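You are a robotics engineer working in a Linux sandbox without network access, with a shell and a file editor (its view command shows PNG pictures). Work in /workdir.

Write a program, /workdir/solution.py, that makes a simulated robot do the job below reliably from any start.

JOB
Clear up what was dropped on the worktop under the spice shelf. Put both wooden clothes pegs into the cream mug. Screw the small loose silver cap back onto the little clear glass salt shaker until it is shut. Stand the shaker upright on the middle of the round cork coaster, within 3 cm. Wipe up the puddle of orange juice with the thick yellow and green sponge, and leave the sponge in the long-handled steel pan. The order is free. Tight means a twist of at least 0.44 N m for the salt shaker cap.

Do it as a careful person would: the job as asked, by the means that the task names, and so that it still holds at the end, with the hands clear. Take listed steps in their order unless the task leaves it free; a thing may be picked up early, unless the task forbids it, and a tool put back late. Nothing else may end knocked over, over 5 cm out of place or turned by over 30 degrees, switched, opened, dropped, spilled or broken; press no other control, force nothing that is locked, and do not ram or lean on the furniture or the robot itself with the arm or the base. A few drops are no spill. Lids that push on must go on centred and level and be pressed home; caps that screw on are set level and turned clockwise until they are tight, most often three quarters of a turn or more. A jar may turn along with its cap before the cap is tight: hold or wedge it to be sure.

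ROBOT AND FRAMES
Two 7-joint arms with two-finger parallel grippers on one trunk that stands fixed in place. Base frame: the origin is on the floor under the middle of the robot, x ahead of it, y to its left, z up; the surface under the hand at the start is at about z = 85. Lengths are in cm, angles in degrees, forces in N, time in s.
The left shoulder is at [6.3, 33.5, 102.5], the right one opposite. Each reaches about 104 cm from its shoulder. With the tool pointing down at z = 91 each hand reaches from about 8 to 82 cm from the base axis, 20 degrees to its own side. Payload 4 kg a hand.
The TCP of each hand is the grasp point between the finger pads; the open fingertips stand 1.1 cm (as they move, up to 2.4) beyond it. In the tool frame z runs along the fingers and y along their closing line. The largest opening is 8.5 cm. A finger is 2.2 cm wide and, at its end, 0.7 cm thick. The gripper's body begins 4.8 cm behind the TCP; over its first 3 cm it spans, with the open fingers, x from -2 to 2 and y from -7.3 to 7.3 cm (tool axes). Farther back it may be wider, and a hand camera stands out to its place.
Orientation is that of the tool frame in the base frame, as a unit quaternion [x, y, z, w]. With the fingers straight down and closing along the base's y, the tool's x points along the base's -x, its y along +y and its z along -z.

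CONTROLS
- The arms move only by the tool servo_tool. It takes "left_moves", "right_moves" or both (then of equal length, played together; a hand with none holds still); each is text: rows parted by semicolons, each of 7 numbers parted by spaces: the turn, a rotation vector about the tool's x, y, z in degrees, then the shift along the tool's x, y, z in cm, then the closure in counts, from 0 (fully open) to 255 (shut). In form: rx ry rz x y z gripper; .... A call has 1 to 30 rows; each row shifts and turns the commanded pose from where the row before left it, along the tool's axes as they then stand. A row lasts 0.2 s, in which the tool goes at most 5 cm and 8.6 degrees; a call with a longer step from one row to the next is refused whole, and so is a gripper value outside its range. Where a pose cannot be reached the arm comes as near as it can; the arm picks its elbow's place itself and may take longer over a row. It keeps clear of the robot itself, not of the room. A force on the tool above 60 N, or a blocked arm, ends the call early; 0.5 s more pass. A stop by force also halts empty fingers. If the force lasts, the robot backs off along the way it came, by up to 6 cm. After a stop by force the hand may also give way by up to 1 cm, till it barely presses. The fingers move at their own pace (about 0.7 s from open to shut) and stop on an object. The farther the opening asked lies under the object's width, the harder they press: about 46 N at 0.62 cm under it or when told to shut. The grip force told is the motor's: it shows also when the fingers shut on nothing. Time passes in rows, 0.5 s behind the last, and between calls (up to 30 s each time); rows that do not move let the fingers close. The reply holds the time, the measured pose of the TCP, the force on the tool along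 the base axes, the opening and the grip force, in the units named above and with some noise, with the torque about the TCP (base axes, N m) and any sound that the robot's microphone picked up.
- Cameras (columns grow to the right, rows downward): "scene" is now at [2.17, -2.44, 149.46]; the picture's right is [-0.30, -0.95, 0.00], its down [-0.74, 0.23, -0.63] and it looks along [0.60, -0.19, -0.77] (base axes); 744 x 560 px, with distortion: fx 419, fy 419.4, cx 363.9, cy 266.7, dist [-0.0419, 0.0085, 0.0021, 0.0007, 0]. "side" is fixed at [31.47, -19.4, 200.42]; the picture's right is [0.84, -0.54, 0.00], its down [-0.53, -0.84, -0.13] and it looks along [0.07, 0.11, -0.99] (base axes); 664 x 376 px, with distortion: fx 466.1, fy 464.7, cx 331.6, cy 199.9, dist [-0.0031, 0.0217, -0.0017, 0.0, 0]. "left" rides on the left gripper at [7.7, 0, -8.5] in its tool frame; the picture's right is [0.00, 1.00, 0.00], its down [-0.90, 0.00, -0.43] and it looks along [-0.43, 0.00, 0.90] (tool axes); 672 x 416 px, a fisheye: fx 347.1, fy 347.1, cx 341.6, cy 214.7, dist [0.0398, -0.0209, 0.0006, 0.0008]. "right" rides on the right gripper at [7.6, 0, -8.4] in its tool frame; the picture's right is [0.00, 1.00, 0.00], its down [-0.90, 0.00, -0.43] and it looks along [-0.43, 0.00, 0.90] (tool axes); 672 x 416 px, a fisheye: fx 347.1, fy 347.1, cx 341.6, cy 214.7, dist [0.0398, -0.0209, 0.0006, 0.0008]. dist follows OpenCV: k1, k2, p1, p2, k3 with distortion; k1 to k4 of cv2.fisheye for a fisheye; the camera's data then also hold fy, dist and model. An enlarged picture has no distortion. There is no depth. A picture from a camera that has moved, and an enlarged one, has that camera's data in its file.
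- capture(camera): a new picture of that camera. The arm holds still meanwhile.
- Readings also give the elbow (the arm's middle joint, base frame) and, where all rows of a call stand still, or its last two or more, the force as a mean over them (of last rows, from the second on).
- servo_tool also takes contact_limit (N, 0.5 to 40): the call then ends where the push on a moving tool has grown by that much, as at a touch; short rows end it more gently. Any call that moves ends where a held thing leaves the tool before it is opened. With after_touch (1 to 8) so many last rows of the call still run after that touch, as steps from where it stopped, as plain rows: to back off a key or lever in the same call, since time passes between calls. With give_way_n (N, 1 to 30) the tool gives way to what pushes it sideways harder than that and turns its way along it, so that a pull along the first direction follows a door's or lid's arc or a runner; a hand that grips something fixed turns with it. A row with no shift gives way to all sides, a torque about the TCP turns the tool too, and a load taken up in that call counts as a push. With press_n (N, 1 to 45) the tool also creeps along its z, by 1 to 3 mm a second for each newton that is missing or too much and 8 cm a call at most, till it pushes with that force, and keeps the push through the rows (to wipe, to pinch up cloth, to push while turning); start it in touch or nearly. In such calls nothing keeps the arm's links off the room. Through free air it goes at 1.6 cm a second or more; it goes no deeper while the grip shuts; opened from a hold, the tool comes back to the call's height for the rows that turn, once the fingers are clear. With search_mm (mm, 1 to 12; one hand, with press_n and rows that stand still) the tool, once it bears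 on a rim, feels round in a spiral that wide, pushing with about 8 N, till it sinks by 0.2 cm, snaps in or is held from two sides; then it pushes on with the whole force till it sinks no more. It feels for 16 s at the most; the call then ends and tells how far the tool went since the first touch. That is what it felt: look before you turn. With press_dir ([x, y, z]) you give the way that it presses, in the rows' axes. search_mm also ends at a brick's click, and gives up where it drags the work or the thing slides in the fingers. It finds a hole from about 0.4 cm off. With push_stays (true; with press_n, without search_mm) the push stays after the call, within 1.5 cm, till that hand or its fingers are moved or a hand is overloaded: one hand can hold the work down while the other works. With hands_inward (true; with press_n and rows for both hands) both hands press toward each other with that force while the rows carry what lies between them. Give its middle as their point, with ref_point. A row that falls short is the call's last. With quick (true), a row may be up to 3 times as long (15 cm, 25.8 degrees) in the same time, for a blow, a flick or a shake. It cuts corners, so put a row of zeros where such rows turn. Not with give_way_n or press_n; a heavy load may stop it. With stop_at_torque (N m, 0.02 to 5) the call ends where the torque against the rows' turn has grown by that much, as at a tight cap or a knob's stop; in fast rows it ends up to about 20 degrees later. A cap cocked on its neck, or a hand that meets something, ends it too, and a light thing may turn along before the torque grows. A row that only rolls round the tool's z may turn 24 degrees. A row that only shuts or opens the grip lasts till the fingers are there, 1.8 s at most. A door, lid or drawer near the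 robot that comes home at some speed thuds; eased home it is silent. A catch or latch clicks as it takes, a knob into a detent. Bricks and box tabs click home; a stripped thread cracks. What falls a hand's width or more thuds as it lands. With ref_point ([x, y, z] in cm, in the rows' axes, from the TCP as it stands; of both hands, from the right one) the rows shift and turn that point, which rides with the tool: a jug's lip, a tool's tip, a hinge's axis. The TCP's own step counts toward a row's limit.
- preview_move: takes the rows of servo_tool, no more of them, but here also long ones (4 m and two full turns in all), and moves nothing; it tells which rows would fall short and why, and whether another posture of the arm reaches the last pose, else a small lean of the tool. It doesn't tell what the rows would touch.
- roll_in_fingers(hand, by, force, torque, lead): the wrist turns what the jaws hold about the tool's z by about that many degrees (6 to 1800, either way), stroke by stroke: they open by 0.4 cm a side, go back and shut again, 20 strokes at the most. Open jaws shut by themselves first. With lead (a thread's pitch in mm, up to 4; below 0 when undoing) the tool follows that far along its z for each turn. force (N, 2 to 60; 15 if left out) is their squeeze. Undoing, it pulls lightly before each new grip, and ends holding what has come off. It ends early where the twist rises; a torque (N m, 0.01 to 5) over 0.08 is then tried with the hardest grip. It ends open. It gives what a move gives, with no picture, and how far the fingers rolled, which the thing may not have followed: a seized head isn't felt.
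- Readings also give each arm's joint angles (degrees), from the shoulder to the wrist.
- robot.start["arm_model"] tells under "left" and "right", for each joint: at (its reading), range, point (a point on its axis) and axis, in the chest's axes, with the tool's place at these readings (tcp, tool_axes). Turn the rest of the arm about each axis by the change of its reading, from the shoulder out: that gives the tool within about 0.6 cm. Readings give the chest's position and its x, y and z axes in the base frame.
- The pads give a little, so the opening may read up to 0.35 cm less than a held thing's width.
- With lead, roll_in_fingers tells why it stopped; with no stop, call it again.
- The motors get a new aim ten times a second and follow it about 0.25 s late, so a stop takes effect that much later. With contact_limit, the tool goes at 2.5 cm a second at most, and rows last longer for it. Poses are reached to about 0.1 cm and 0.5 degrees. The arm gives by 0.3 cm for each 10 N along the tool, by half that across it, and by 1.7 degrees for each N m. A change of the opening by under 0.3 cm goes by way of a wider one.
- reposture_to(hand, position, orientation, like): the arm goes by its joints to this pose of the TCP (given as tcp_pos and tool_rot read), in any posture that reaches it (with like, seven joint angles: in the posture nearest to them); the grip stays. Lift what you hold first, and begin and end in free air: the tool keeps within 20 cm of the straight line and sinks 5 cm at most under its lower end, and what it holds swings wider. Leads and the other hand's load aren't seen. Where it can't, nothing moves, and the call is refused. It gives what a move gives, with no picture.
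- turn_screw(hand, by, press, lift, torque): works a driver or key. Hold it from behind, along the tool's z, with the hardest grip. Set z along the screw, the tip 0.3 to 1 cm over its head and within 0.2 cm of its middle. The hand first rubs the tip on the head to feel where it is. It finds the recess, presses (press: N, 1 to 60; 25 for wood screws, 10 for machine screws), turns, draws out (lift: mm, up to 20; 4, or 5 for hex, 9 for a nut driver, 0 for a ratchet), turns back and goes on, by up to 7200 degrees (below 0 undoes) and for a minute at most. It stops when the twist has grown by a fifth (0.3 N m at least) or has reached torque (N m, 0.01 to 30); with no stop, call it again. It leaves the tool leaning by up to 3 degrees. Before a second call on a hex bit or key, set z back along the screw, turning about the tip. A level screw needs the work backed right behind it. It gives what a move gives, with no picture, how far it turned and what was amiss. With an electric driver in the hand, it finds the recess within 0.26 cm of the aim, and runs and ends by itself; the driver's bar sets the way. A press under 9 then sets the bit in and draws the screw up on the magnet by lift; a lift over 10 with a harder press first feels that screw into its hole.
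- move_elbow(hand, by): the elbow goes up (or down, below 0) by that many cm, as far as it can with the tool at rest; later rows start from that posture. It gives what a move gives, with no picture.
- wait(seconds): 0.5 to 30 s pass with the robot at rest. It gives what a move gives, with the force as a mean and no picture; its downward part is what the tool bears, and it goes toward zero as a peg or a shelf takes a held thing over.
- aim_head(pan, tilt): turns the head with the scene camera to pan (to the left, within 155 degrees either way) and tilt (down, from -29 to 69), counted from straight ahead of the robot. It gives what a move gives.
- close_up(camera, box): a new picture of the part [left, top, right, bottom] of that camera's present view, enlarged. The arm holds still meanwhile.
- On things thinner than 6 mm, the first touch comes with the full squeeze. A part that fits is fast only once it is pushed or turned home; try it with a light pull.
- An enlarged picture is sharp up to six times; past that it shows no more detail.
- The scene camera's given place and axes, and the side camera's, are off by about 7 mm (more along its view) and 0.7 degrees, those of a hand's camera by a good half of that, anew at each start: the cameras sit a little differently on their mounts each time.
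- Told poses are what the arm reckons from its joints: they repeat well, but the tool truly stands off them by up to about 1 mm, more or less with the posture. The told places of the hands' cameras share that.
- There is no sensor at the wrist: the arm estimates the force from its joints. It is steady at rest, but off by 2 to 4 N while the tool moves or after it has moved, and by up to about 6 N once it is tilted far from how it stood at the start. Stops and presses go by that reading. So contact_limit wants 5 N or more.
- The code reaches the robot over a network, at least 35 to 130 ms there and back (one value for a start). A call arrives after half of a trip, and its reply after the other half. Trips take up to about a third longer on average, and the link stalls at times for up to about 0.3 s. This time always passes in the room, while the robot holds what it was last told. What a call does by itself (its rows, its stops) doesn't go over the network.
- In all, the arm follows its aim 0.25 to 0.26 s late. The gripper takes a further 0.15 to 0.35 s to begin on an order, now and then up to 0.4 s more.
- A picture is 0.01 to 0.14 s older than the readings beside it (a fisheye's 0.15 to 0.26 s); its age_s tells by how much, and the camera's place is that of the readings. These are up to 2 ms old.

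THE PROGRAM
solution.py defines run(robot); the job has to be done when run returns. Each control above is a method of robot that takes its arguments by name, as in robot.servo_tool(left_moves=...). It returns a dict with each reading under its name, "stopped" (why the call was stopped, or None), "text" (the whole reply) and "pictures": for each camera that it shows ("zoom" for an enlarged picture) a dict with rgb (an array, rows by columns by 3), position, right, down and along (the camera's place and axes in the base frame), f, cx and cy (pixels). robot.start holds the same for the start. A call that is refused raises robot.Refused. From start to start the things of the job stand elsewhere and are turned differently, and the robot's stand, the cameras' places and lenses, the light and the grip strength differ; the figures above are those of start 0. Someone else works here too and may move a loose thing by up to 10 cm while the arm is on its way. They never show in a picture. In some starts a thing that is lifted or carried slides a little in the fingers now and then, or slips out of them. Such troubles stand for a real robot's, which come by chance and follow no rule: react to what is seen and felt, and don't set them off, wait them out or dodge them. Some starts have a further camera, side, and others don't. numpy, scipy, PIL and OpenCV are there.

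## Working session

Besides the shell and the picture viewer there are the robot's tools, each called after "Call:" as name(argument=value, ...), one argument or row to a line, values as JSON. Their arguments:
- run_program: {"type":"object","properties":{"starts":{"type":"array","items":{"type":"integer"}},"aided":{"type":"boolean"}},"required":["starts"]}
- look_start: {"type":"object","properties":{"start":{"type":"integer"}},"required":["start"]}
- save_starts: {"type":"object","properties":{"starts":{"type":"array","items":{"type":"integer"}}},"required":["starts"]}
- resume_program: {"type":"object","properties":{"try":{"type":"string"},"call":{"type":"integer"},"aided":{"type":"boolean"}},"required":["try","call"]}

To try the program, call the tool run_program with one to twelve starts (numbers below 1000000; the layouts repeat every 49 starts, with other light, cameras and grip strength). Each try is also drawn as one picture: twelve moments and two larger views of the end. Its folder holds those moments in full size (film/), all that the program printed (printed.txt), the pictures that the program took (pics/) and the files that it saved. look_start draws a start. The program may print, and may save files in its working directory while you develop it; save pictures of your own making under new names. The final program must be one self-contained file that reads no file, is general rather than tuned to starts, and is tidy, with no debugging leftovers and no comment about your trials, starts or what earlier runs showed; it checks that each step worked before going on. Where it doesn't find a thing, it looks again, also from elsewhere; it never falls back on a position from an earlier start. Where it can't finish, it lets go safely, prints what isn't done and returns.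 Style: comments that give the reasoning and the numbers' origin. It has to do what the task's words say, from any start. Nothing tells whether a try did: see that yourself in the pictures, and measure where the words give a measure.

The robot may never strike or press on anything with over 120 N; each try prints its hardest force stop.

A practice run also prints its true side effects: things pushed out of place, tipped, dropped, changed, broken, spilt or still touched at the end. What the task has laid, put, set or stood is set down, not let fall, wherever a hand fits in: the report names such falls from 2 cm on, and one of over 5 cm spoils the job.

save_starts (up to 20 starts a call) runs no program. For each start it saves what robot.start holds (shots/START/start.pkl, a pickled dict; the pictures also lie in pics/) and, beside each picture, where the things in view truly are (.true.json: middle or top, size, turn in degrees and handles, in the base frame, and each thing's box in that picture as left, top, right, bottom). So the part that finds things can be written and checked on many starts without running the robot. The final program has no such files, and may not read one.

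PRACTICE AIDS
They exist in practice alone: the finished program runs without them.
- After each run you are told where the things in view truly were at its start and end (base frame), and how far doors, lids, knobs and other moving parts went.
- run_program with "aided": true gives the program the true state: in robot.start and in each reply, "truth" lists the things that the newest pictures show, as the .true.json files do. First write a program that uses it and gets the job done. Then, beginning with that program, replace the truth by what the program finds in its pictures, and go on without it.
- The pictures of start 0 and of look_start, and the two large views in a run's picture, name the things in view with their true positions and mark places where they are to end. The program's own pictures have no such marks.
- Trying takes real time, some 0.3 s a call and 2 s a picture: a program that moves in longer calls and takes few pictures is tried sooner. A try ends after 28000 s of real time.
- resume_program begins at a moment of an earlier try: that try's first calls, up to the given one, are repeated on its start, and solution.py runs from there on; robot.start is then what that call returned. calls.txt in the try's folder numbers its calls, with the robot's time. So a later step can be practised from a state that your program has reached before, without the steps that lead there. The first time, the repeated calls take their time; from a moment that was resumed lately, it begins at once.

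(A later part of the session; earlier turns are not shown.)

View /workdir/tmp/un39.png

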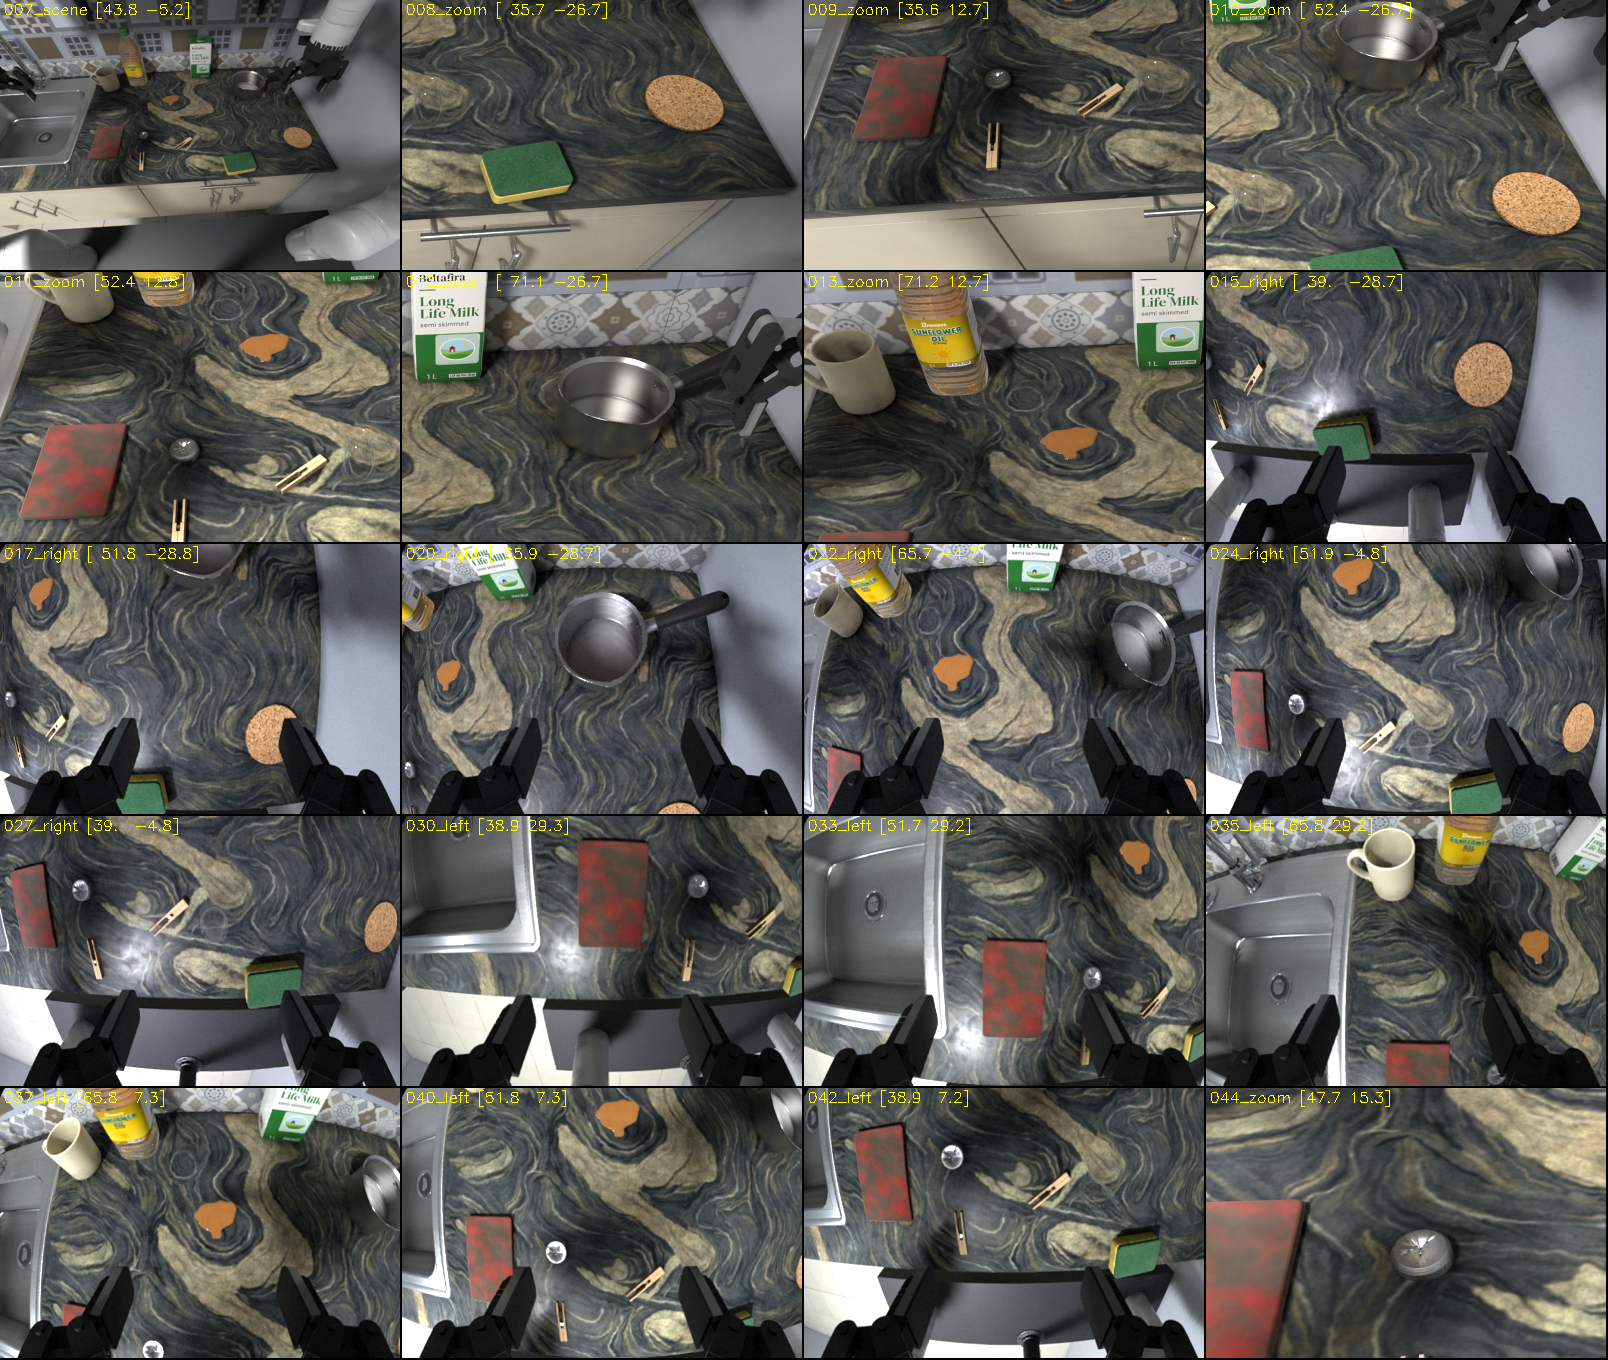

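```bash
cd /workdir; cat src/00_head.py src/65_glass.py src/70_eyes.py
```

```text
"""Clears up the worktop under the spice shelf: both pegs into the mug, the juice
wiped up and the sponge left in the pan, the cap screwed onto the salt shaker, and
the shaker stood on the coaster.

The hands first look the worktop over.  The marble's veins tell how the cameras sit
on their mounts, and the things are found by their outlines and colours.  Each move
is played through in a model of the arm before it is made, each thing is looked at
again just before the hand closes or opens, and a last survey checks the result.

Lengths are in cm, angles in degrees, forces in N, all in the robot's base frame.
"""



# ---------------------------------------------------------------------------
# Seeing the glass shaker
#
# Clear glass is all but invisible in plain pictures.  Enlarged to 25 pixels a
# centimetre or more, though, the marble's veins are soft while the glass still
# has hair-thin edges, and those are matched with the outline it should have.
# ---------------------------------------------------------------------------

# The shaker's outer radius at heights over its foot, fitted to those edges.
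SHAKER_PROFILE = np.array([(0.25, 2.08), (0.9, 2.06), (1.6, 2.0), (2.5, 1.94), (3.5, 1.9), (4.5, 1.86),
                           (5.2, 1.8), (5.8, 1.68), (6.4, 1.53), (7.0, 1.49), (7.8, 1.47)])

SHUT = shape("shaker", 8.2, radius=2.1)        # with its cap screwed home
LYING = shape("shaker", 4.2, (2.0, 0.0), 2.1)  # fallen over; the yaw points from foot to neck
# Lying, its middle is this high, and its axis dips by so many degrees towards the slimmer neck.
LYING_HEIGHT, LYING_DIP = 1.94, 2.0


def lying(solid):
    return solid.name == "shaker" and solid.half[0] > 0


def fine_edges(view):
    """Like edge_field, but in the picture itself, for its finest detail only, and
    measured against the grain and the veins round about."""
    light = np.sqrt(view.rgb.mean(2) + 5)
    down, right = np.gradient(blur(light, 0.6) - blur(light, 1.5))
    energy = blur(right * right + down * down, 1.3)
    grain = np.exp(blur(np.log(energy + 1e-9), 15))
    edges = blur(np.dstack([right * right - down * down, 2 * right * down]), 1.3) / (energy + 2.5 * grain)[..., None]
    return np.where(view.free[..., None] > 0, edges, np.nan).astype(np.float32)


def outline_votes(view, edges, centres, axis, radius, taper=0.0, angle=None, side=1):
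    """How well the picture's edges follow a body of revolution at one of its rings:
    where the line of sight grazes it on one side, or at an angle from its near point."""
    sight = view.position - centres
    along = (sight * axis).sum(-1, keepdims=True)
    inward = sight - along * axis
    distance = np.linalg.norm(inward, axis=-1, keepdims=True) + 1e-6
    inward /= distance
    across = np.cross(axis, inward)
    if angle is None:
        cos = np.clip((radius - taper * along) / distance, -0.95, 0.95)
        sin = side * np.sqrt(1 - cos ** 2)
    else:
        cos, sin = heading(angle)
    normal = cos * inward + sin * across
    tangent = axis - taper * normal if angle is None else cos * across - sin * inward
    pixels = view.project(centres + radius * normal)
    run = (view.project(centres + radius * normal + 0.1 * tangent) - pixels) @ [1, 1j]
    run = (run / (np.abs(run) + 1e-9)) ** 2
    column, row = np.clip(np.rint(pixels), 0, np.array(edges.shape[1::-1]) - 1).astype(int).T
    found = edges[row, column]  # the picture's border is NaN
    return -found[..., 0] * run.real - found[..., 1] * run.imag


def shaker_probes(capped):
    """Where to look for edges: along the shaker's two sides, its foot, and its lip or the cap's rims."""
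    heights = np.arange(1.0, 6.7 if capped else 7.1, 0.33)
    radii = np.interp(heights, *SHAKER_PROFILE.T)
    tapers = np.minimum(-np.gradient(radii, heights), 0.15)
    sides = [[(h, dict(radius=r, taper=t, side=side)) for h, r, t in zip(heights, radii, tapers)] for side in (1, -1)]
    foot = [(0.25, dict(radius=2.08, angle=angle)) for angle in range(-75, 76, 15)]
    if capped:
        return sides + [foot, [(h, dict(radius=1.8, angle=angle)) for h in (6.9, 8.1) for angle in range(-60, 61, 20)]]
    return sides + [foot, [(7.8, dict(radius=1.47, angle=angle)) for angle in range(110, 251, 14)]]


def shaker_score(view, edges, feet, axis, parts, stride=1):
    """A geometric mean over the parts, so that a few strong edges of some other thing
    don't pass for the whole outline.  A hidden part counts as a poor one."""
    logs = []
    for probes in parts:
        votes = np.array([outline_votes(view, edges, feet + height * axis, axis, **probe)
                          for height, probe in probes[stride // 2::stride]])
        seen = np.isfinite(votes).sum(0)
        mean = np.where(seen > 0.4 * len(votes), np.nansum(votes, 0) / np.maximum(seen, 1), 0.05)
        logs.append(np.log(np.maximum(mean, -0.05) + 0.1))
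    return np.exp(np.average(logs, 0, (3, 3, 2, 2)[:len(parts)])) - 0.1


def shaker_near(solid, view, reach, known, capped):
    """Like search_near, for the shaker in an enlarged picture."""
    score = partial(shaker_score, view, fine_edges(view))
    return (lying_near if lying(solid) else standing_near)(solid, reach, known, score, shaker_probes(capped))


def standing_near(solid, reach, known, score, parts):
    best, xy = -1.0, solid.xy
    for span, step in ((reach, 0.1), (0.12, 0.03)):
        feet = Grid.around(xy, span, step).at_height(solid.bottom).reshape(-1, 3)
        for other in known:
            feet = feet[other.beside(feet) > 1.5]
        if not len(feet):
            return -1.0, None
        # A third of the outline is enough to weed out most places.
        for stride in (3, 1):
            scores = score(feet, UP, parts, stride)
            feet, best = feet[np.argsort(-scores)[:300]], scores.max()
        xy = feet[0, :2]
    return best, solid.at(xy, solid.bottom)


def lying_near(solid, reach, known, score, parts):
    """The two sides alone give the line on which the shaker lies, and the ends then its place on it."""
    places = np.r_[solid.xy, 0.0][None]
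    # Each round: spans and steps (along, across, yaw), the parts used, their stride, and the places kept.
    for spans, steps, used, stride, kept in (((reach, reach, 178), (1.2, 0.12, 4), 2, 4, 3000),
                                             ((0, 0, 0), (1, 1, 1), 2, 1, 150),
                                             ((1.2, 0.06, 2), (0.1, 0.06, 2), 4, 2, 20),
                                             ((0.1, 0.06, 1.5), (0.05, 0.03, 0.75), 4, 1, 1)):
        ticks = [np.arange(-span, span + step / 2, step) for span, step in zip(spans, steps)]
        along, across, turn = (axis.reshape(-1, 1) for axis in np.meshgrid(*ticks))
        yaws = places[:, 2] + turn
        x, y = places[:, :2].T[:, None] + along * heading(yaws) + across * heading(yaws + 90)
        places = np.c_[x.ravel(), y.ravel(), yaws.ravel()]
        for other in known:
            places = places[other.beside(places) > 1.5]
        if not len(places):
            return -1.0, None
        axes = np.c_[heading(places[:, 2]).T, np.full(len(places), -np.radians(LYING_DIP))]
        feet = np.c_[places[:, :2], np.full(len(places), solid.bottom + LYING_HEIGHT)] - 4.0 * axes
        scores = score(feet, axes, parts[:used], stride)
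        places = places[np.argsort(-scores)[:kept]]
    # With a yaw to choose as well, chance fits score a quarter higher than for the standing shaker.
    return 0.8 * scores.max(), replace(solid, xy=places[0, :2], yaw=places[0, 2])


# ---------------------------------------------------------------------------
# Keeping track of the things
# ---------------------------------------------------------------------------

# The least score that counts as seen: about half way between the thing's own and
# the best that marble, shadows and the other things reach.
LEAST_SCORE = {"carton": 0.48, "bottle": 0.6, "pad": 0.4, "coaster": 0.4, "sponge": 0.4, "mug": 0.62,
               "pan": 0.27, "cap": 0.38, "peg": 0.26, "shaker": 0.2}
STILL_THERE = 0.6   # the share of that score which is enough where a thing is known to have been
MOVED = 11.0        # someone may move a thing by 10 cm
MOST_MISSES = 3     # surveys look from three sets of places; a fourth would see nothing new
PAN_FLOOR = TABLE + 0.6


class Lost(Trouble):
    """A thing has been looked for from everywhere, in vain."""


class Eyes:
    """Takes the pictures, and knows where the room, the things and the juice are."""

    def __init__(self, motion):
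        self.motion = motion
        self.mounts, self.marble, self.scene = {}, None, None
        self.things = {}               # what stands free, by name
        self.missing = {}              # where the things that have got lost were last
        self.misses = Counter()        # how many surveys in a row have not shown a kind of thing
        self.trust = Counter()         # the weight of each thing's place; a survey gives 1
        self.juice = np.zeros((0, 2))  # the wet places
        self.puddle = None             # where the juice was first seen
        self.capped = False            # whether the cap sits on the shaker
        self.wary = True               # whether unknown things may stand anywhere
        self.surveys = 0
        self.first_views = [self.view_of(camera, motion.robot.start["pictures"][camera])
                            for camera in ("scene",) + HANDS]
        self.room = Room.measure(self.first_views)
        motion.solids = self.solids

    def solids(self):
        solids = self.room.solids() + [part for solid in self.things.values() for part in with_handle(solid)]
        if self.wary:  # nothing is taller than the mug, but for the groceries along the wall
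            solids.append(block("anything", (self.room.front, self.room.back), (-200, 200), (0, TABLE + 10.5)))
        if self.wary or not self.has_found(*TALL):
            solids.append(block("groceries", (self.room.back - 13, self.room.back), (-200, 200), (0, TABLE + 28)))
        return solids

    def has_found(self, *names):
        return all(name in self.things for name in names)

    def thing(self, name):
        if name not in self.things:
            raise (Lost if self.misses[name] >= MOST_MISSES else Trouble)(f"the {name} has not been found")
        return self.things[name]

    def wet_patch(self):
        """A list with the rectangle round the juice, if there is any."""
        if not len(self.juice):
            return []
        return [block("juice", *(np.percentile(self.juice, (0, 100), axis=0).T), (0, TABLE))]

    def free_places(self, solid):
        """Places on the open worktop with 3 cm of room round a thing, near and roomy ones first."""
        room = self.room
        places = Grid((room.front + 10, room.back - 32), (room.side + 25, room.side + 72), 5).xy.reshape(-1, 2)
        others = [part for other in self.things.values() if other.name != solid.name for part in with_handle(other)]
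        spare = np.min([other.beside(places) for other in others + self.wet_patch() + room.solids()[:2]], 0)
        spare -= np.hypot(*solid.half) + solid.radius
        order = np.argsort(np.linalg.norm(places - solid.xy, axis=1) - 2 * np.minimum(spare, 7))
        return list(places[order][spare[order] > 3])

    # -- pictures ----------------------------------------------------------

    def view_of(self, camera, picture):
        view = View(camera, picture, np.vstack([self.motion.body(hand) for hand in HANDS]) + [0, 0, 0, 0.4])
        if self.mounts:
            view.mount(self.mounts[camera])
            view.balance(self.room.grid(0.5), self.marble)
        return view

    def look(self, camera):
        return self.view_of(camera, self.motion.call("capture", camera=camera)["pictures"][camera])

    def zoom(self, view, point, half_width):
        """An enlarged picture round a point, from a camera that still stands as in the view."""
        size = np.array(view.rgb.shape[1::-1])
        half = size * min(half_width * view.sharpness(point) / size[0], 0.5)
        centre = np.clip(view.project(point), half, size - half)
        reply = self.motion.call("close_up", camera=view.camera, box=np.r_[centre - half, centre + half].astype(int).tolist())
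        return self.view_of(view.camera, reply["pictures"]["zoom"])

    def park(self, hand):
        """Takes a hand up and aside, out of the other's way and the head's view."""
        rest = make_pose([43, 43], 112, 10) if hand == "left" else make_pose([41, max(-36, self.room.side + 18)], 113, 0)
        self.motion.straighten(hand)
        if not self.motion.travel(hand, [rest, shifted(rest, x=-8), shifted(rest, x=-8, z=6, yaw=30)], np.arange(3) * 3):
            return False
        self.motion.straighten(hand)
        return True

    def lookouts(self):
        """Takes each hand over its half of the worktop and yields its views.  Under
        the shelf it has to lean.  Each survey looks from a little elsewhere."""
        aside = (0, 5, -4)[self.surveys % 3]
        for hand, lanes in (("right", (20, 44)), ("left", (78, 56))):
            for lane, order in zip(lanes, (1, -1)):
                for depth, lean in ((17, 0), (23, 20), (30, 40))[::order]:
                    poses = [make_pose([self.room.front + depth - back, self.room.side + lane + aside],
                                       108 + back / 2, 0, lean) for back in (0, 3, 6, 9, 12)]
                    if self.motion.travel(hand, poses, np.arange(5) * 3):
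                        yield self.look(hand)
            self.park(hand)

    def look_at(self, xy):
        """A view of a place from above, by the nearer free hand that gets there."""
        for hand in HANDS if xy[1] > 0 else HANDS[::-1]:
            options = [(make_pose(xy - (3 + lean / 3) * heading(yaw), 103, yaw, lean), abs(yaw) / 60)
                       for yaw in range(-90, 91, 30) for lean in (20, 40)]
            if self.motion.travel(hand, *map(np.array, zip(*options))):
                return self.look(hand)
        return None

    # -- looking everything over -------------------------------------------

    def survey(self):
        """Finds all things anew, with both hands empty."""
        for hand in HANDS:
            self.park(hand)
        self.wary = True
        if not self.mounts:
            sight = np.r_[self.room.front + 24, self.room.side + 45, TABLE] - self.first_views[0].position
            self.motion.call("aim_head", pan=bearing(sight), tilt=bearing([np.hypot(*sight[:2]), -sight[2]]))
        self.scene = self.look("scene")
        views = [self.zoom(self.scene, [self.room.front + depth, self.room.side + lane, TABLE + 2], 26)
                 for depth in (10, 27, 46) for lane in (22, 62)]
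        views += list(self.lookouts())
        if not self.mounts:
            self.learn_cameras(views)
        before, self.things = {**self.missing, **self.things}, {}
        for name in list(SHAPES)[:-2] + ["peg 1", "peg 2"]:
            self.find(name, views, before)
            if name == "pan":
                self.find_juice(views)
        if not (self.capped and self.find_shut_shaker(views, before)):
            self.find_glass(before)
        self.missing = {name: solid for name, solid in before.items() if name not in self.things and kind_of(name) != "peg"}
        self.misses = Counter({kind: self.misses[kind] + 1 for kind in set(SHAPES) - set(map(kind_of, self.things))})
        self.trust = Counter(list(self.things))
        self.wary, self.surveys = False, self.surveys + 1

    def learn_cameras(self, views):
        """The start's hand pictures are turned the other way round, which helps to
        tell a camera's shift from its turn."""
        self.mounts = calibrate(views + [self.scene] + self.first_views[1:], self.room)
        self.room = Room.measure(views)
        grid = self.room.grid(0.5)
        for view in views:
            view.balance(grid)
        self.marble = consensus(views, grid, TABLE)
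        for view in views:
            view.balance(grid, self.marble)

    def lookalikes(self, name):
        """What could be mistaken for a thing.  Carton and bottle also colour
        the part of the map that lies behind them."""
        if name in TALL:
            return []
        known = [block("drawers", (-100, self.room.front - 1), (-200, 200), (0, 200))] + self.room.solids()[:2]
        if name in ("pad", "coaster", "mug", "pan"):
            return known
        for solid in self.things.values():
            if solid.name in TALL:
                known.append(replace(solid, xy=solid.xy + [10, 0], half=np.add(solid.half, [10, 1])))
            elif name not in (solid.name, "sponge"):
                known += with_handle(solid) if name == "shaker" else [solid]
        if name == "shaker":
            return [solid for solid in known if solid.top > TABLE + 1.1]
        if kind_of(name) == "peg":  # the other peg's side and shadow reach beyond its outline
            known = [replace(solid, radius=0.7) if kind_of(solid.name) == "peg" else solid for solid in known]
            known += self.wet_patch()
        return known

    def convincing(self, merit, solid, before):
        """A fainter find will do at a place where such a thing was, unless another find accounts for that."""
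        def close(one, other):
            return kind_of(one.name) == kind_of(other.name) and np.linalg.norm(one.xy - other.xy) < 1.5

        again = solid and any(close(old, solid) and not any(close(old, new) for new in self.things.values())
                              for old in before.values())
        return merit >= (STILL_THERE if again else 1)

    def find(self, name, views, before):
        """Takes the best place on the worktop, or the old one if that is nearly as good."""
        known = self.lookalikes(name)
        score, solid = search(name, views, self.room.grid(0.2), known)
        if solid:
            score, solid = search_near(solid, views, 0.8, known)
        if name in before and name in RIMS:
            again = search_near(before[name], views, 0.8, known)
            score, solid = again if again[0] > 0.8 * score else (score, solid)
        if not self.convincing(score / LEAST_SCORE[kind_of(name)], solid, before) or (name == "cap" and self.capped):
            return
        if name in HANDLES:
            solid.yaw = handle_bearing(solid, views)[1]
        self.things[name] = solid
        if name == "pan" and self.sponge_in_pan():
            self.things["sponge"] = self.things["sponge"].at(self.things["sponge"].xy, PAN_FLOOR)

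    def sponge_in_pan(self):
        sponge, pan = self.things.get("sponge"), self.things.get("pan")
        return bool(sponge and pan and np.linalg.norm(sponge.xy - pan.xy) < 4)

    def find_juice(self, views):
        """At first the largest wet patch; after that all that is wet round it."""
        grid = self.room.grid(0.2) if self.puddle is None else Grid.around(self.puddle, 11, 0.15)
        wet = wet_cells(views, grid, self.lookalikes("juice"))
        if self.puddle is None:
            labels, _ = ndimage.label(wet)
            sizes = np.bincount(labels.ravel(), wet.ravel()) * grid.step ** 2
            if sizes.max() > 4:
                self.puddle = grid.xy[labels == np.argmax(sizes)].mean(0)
                self.find_juice(views)
        else:
            self.juice = grid.xy[wet]

    def find_shut_shaker(self, views, before):
        """With its cap on, the shaker is found by the cap, on the worktop or the coaster.
        Against the pale wall that is faint, and a hand has to look from nearby."""
        candidates = [SHUT.at(before["shaker"].xy, before["shaker"].bottom)] if "shaker" in before else []
        for foot in (TABLE, SHAPES["coaster"].top):
            raised = foot - TABLE + SHUT.top - SHAPES["cap"].top
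            _, cap = search("cap", views, self.room.grid(0.2), self.lookalikes("shaker"), height=raised)
            candidates += [SHUT.at(cap.xy, foot)] if cap else []
        merit, shaker = max([self.seek(solid, views, 0.8) for solid in candidates] + [(0, None)], key=lambda pair: pair[0])
        if merit >= 1:
            self.things["shaker"] = shaker
        return merit >= 1 or self.confirm_shaker(candidates)

    def find_glass(self, before):
        """The head looks first, then the hands.  A shaker that got lost may have fallen over."""
        last, shapes = before.get("shaker"), [SHUT if self.capped else SHAPES["shaker"]]
        if self.surveys and (self.capped or last is None or "shaker" in self.missing or lying(last)):
            shapes.append(LYING)
        hint = last or self.things.get("cap")
        for view in itertools.chain([self.scene], self.lookouts() if self.misses["shaker"] < MOST_MISSES else ()):
            candidates = self.scan_for_shaker(view, shapes, hint.xy if hint else np.zeros(2))[:2 + len(shapes)]
            if self.confirm_shaker([solid for _, solid in candidates]):
                return

    def scan_for_shaker(self, view, shapes, hint, reach=200.0):
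        """Candidates (score, solid) from enlarged parts of a view, the best first.
        The parts nearest to a hint are taken first, and a clear find ends the scan."""
        spots = hint + np.array(list(itertools.product(12.0 * np.arange(-6, 7), 17.0 * np.arange(-6, 7))))
        spots = spots[(np.abs(spots - hint).max(1) < reach + 7)
                      & (block("", (self.room.front, self.room.back), (self.room.side, self.room.side + 90), (0, 1)).beside(spots) < 4)]
        found = []
        for xy in sorted(spots, key=lambda xy: np.linalg.norm(xy - hint)):
            point = np.r_[xy, TABLE + 4]
            # Enlarged six times, it takes 4 pixels a centimetre to show the glass.
            if view.sharpness(point) > (4 if view.camera == "scene" else 9) and view.sample(point[None, None])[1].all():
                zoom = self.zoom(view, point, 12)
                found += [shaker_near(solid.at(xy, TABLE), zoom, 10.5, self.lookalikes("shaker"), self.capped) for solid in shapes]
                if max(score for score, _ in found) > 0.3:
                    break
        return sorted((pair for pair in found if pair[0] > 0.12), key=lambda pair: -pair[0])

    def confirm_shaker(self, candidates):
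        """A hand looks at each candidate from nearby, until one is beyond doubt, and the best counts.
        From one side, a standing and a lying shaker look much alike, so then all are looked at."""
        best, mats = 0.0, [self.things[name] for name in FLAT if name in self.things]
        for candidate in candidates:
            candidate = candidate.at(candidate.xy, max([TABLE] + [mat.top for mat in mats if mat.beside(candidate.xy) < 0]))
            closer = self.look_at(candidate.xy)
            merit, shaker = self.seek(candidate, [closer], 2.5) if closer else (0, None)
            for hand in HANDS:
                self.park(hand)
            # A grainy camera shows it faintly, but two views don't agree on a standing thing's place by chance.
            agreed = merit >= STILL_THERE and not lying(shaker) and np.linalg.norm(shaker.xy - candidate.xy) < 0.5
            if merit > best and (merit >= 1 or agreed):
                best, self.things["shaker"] = merit, shaker
            if best > 1.4 and not any(map(lying, candidates)):
                break
        return best > 0

    # -- looking again -----------------------------------------------------

    def seek(self, solid, views, reach):
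        """Looks for a thing near its place: (merit, solid); a merit of 1 or more is a find."""
        kind, known = kind_of(solid.name), self.lookalikes(solid.name)
        if kind == "shaker" and self.capped and not lying(solid):
            score, cap = search_near(SHAPES["cap"].at(solid.xy, solid.top - 1.3), views, reach, known)
            return score / LEAST_SCORE["cap"], cap and solid.at(cap.xy, solid.bottom)
        if kind == "shaker" and reach > 3:
            score, found = (self.scan_for_shaker(views[0], [solid], solid.xy, reach) or [(0, None)])[0]
            return self.seek(found, views, 2.5) if score > LEAST_SCORE[kind] else (0, None)
        if kind == "shaker":
            zoom = self.zoom(views[0], np.r_[solid.xy, (solid.bottom + solid.top) / 2], 12 if views[0].camera == "scene" else 8)
            score, found = shaker_near(solid, zoom, reach, known, self.capped)
        else:
            score, found = search_near(solid, views, reach, known)
        if found and kind in HANDLES:
            clear, angle = handle_bearing(found, views) if reach > 3 else (0, 0)
            found.yaw = angle if clear > 0.2 else solid.yaw
        return score / LEAST_SCORE[kind], found

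    def worth(self, view, solid):
        """What a view tells of a thing's place, from 0 to 1: little if it is far or
        grazing, and nothing if half of the thing is hidden."""
        if solid.name in TALL and view.camera != "scene":
            return 0.0
        top = np.r_[solid.xy, solid.top]
        shown = in_sight(view, solid, [other for other in self.things.values() if other.name != solid.name])
        steep = (view.position - top)[2] / np.linalg.norm(view.position - top)
        return float(ramp(shown, 0.5, 1.0) ** 2 * ramp(steep, 0.3, 0.8) * ramp(view.sharpness(top), 2, 20))

    def track(self, name, views, needed=False):
        """Whether a thing is still there or nearby; None if its place is hidden.  Each
        look at a thing that is needed next improves its place, by what the view is worth."""
        solid, best, clear = self.things[name], 0.0, False
        for worth, view in sorted(((self.worth(view, solid), view) for view in views), key=lambda pair: -pair[0]):
            merit, found = self.seek(solid, [view], 1.5)
            if merit >= 1 and np.linalg.norm(found.xy - solid.xy) < 1.3:  # short of the search's border
                weight = worth * needed
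                self.trust[name] += weight
                if weight > 0.5 * self.trust[name]:
                    solid.yaw = found.yaw
                solid.xy = solid.xy + (found.xy - solid.xy) * weight / max(self.trust[name], 1e-6)
                return True
            best, clear = max(best, merit), clear or (worth > 0 and found is not None)
        # With a hand over its rim, the mug's foot would pass for a rim nearer to the camera.
        if name == "mug" and max(foot_score(solid, view) for view in views) > 0.68:
            return True
        for view in views if clear or needed else ():
            merit, found = self.seek(solid, [view], MOVED)
            if merit > max(1.15, best + 0.4) and self.worth(view, found) > 0:
                distance = np.linalg.norm(found.xy - solid.xy)
                if distance > (3.0 if self.trust[name] > 0.5 else 0.0):
                    print(f"The {name} is {distance:.0f} cm from where it was.")
                    self.things[name], self.trust[name] = found, self.worth(view, found)
                return True
        return best >= STILL_THERE if clear else None

    def check(self, hand=None, target=None):
        """Looks whether a hand's target and the tall things round it, or all tall things, still
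        stand where they did; low ones are in nobody's way.  True if the target has been moved."""
        self.scene = self.look("scene")
        views = [self.look(hand), self.scene] if hand else [self.scene]
        before = target and self.things[target].xy
        for name, solid in sorted(self.things.items(), key=lambda item: item[0] != target):
            if name != target and (solid.top < TABLE + 2 or (hand and solid.beside(self.motion.pose(hand)) > 25)):
                continue
            if self.track(name, views, name == target) is False and name == target:
                raise Trouble(f"the {name} is not where it was")
        return bool(target) and np.linalg.norm(self.things[target].xy - before) > 1.5

    def has_left(self, name, hand):
        """Whether a thing is seen at a new place.  The hand may hide it at the old one."""
        before = self.things[name].xy
        self.track(name, [self.look(hand), self.look("scene")], True)
        return np.linalg.norm(self.things[name].xy - before) > 1.5
```

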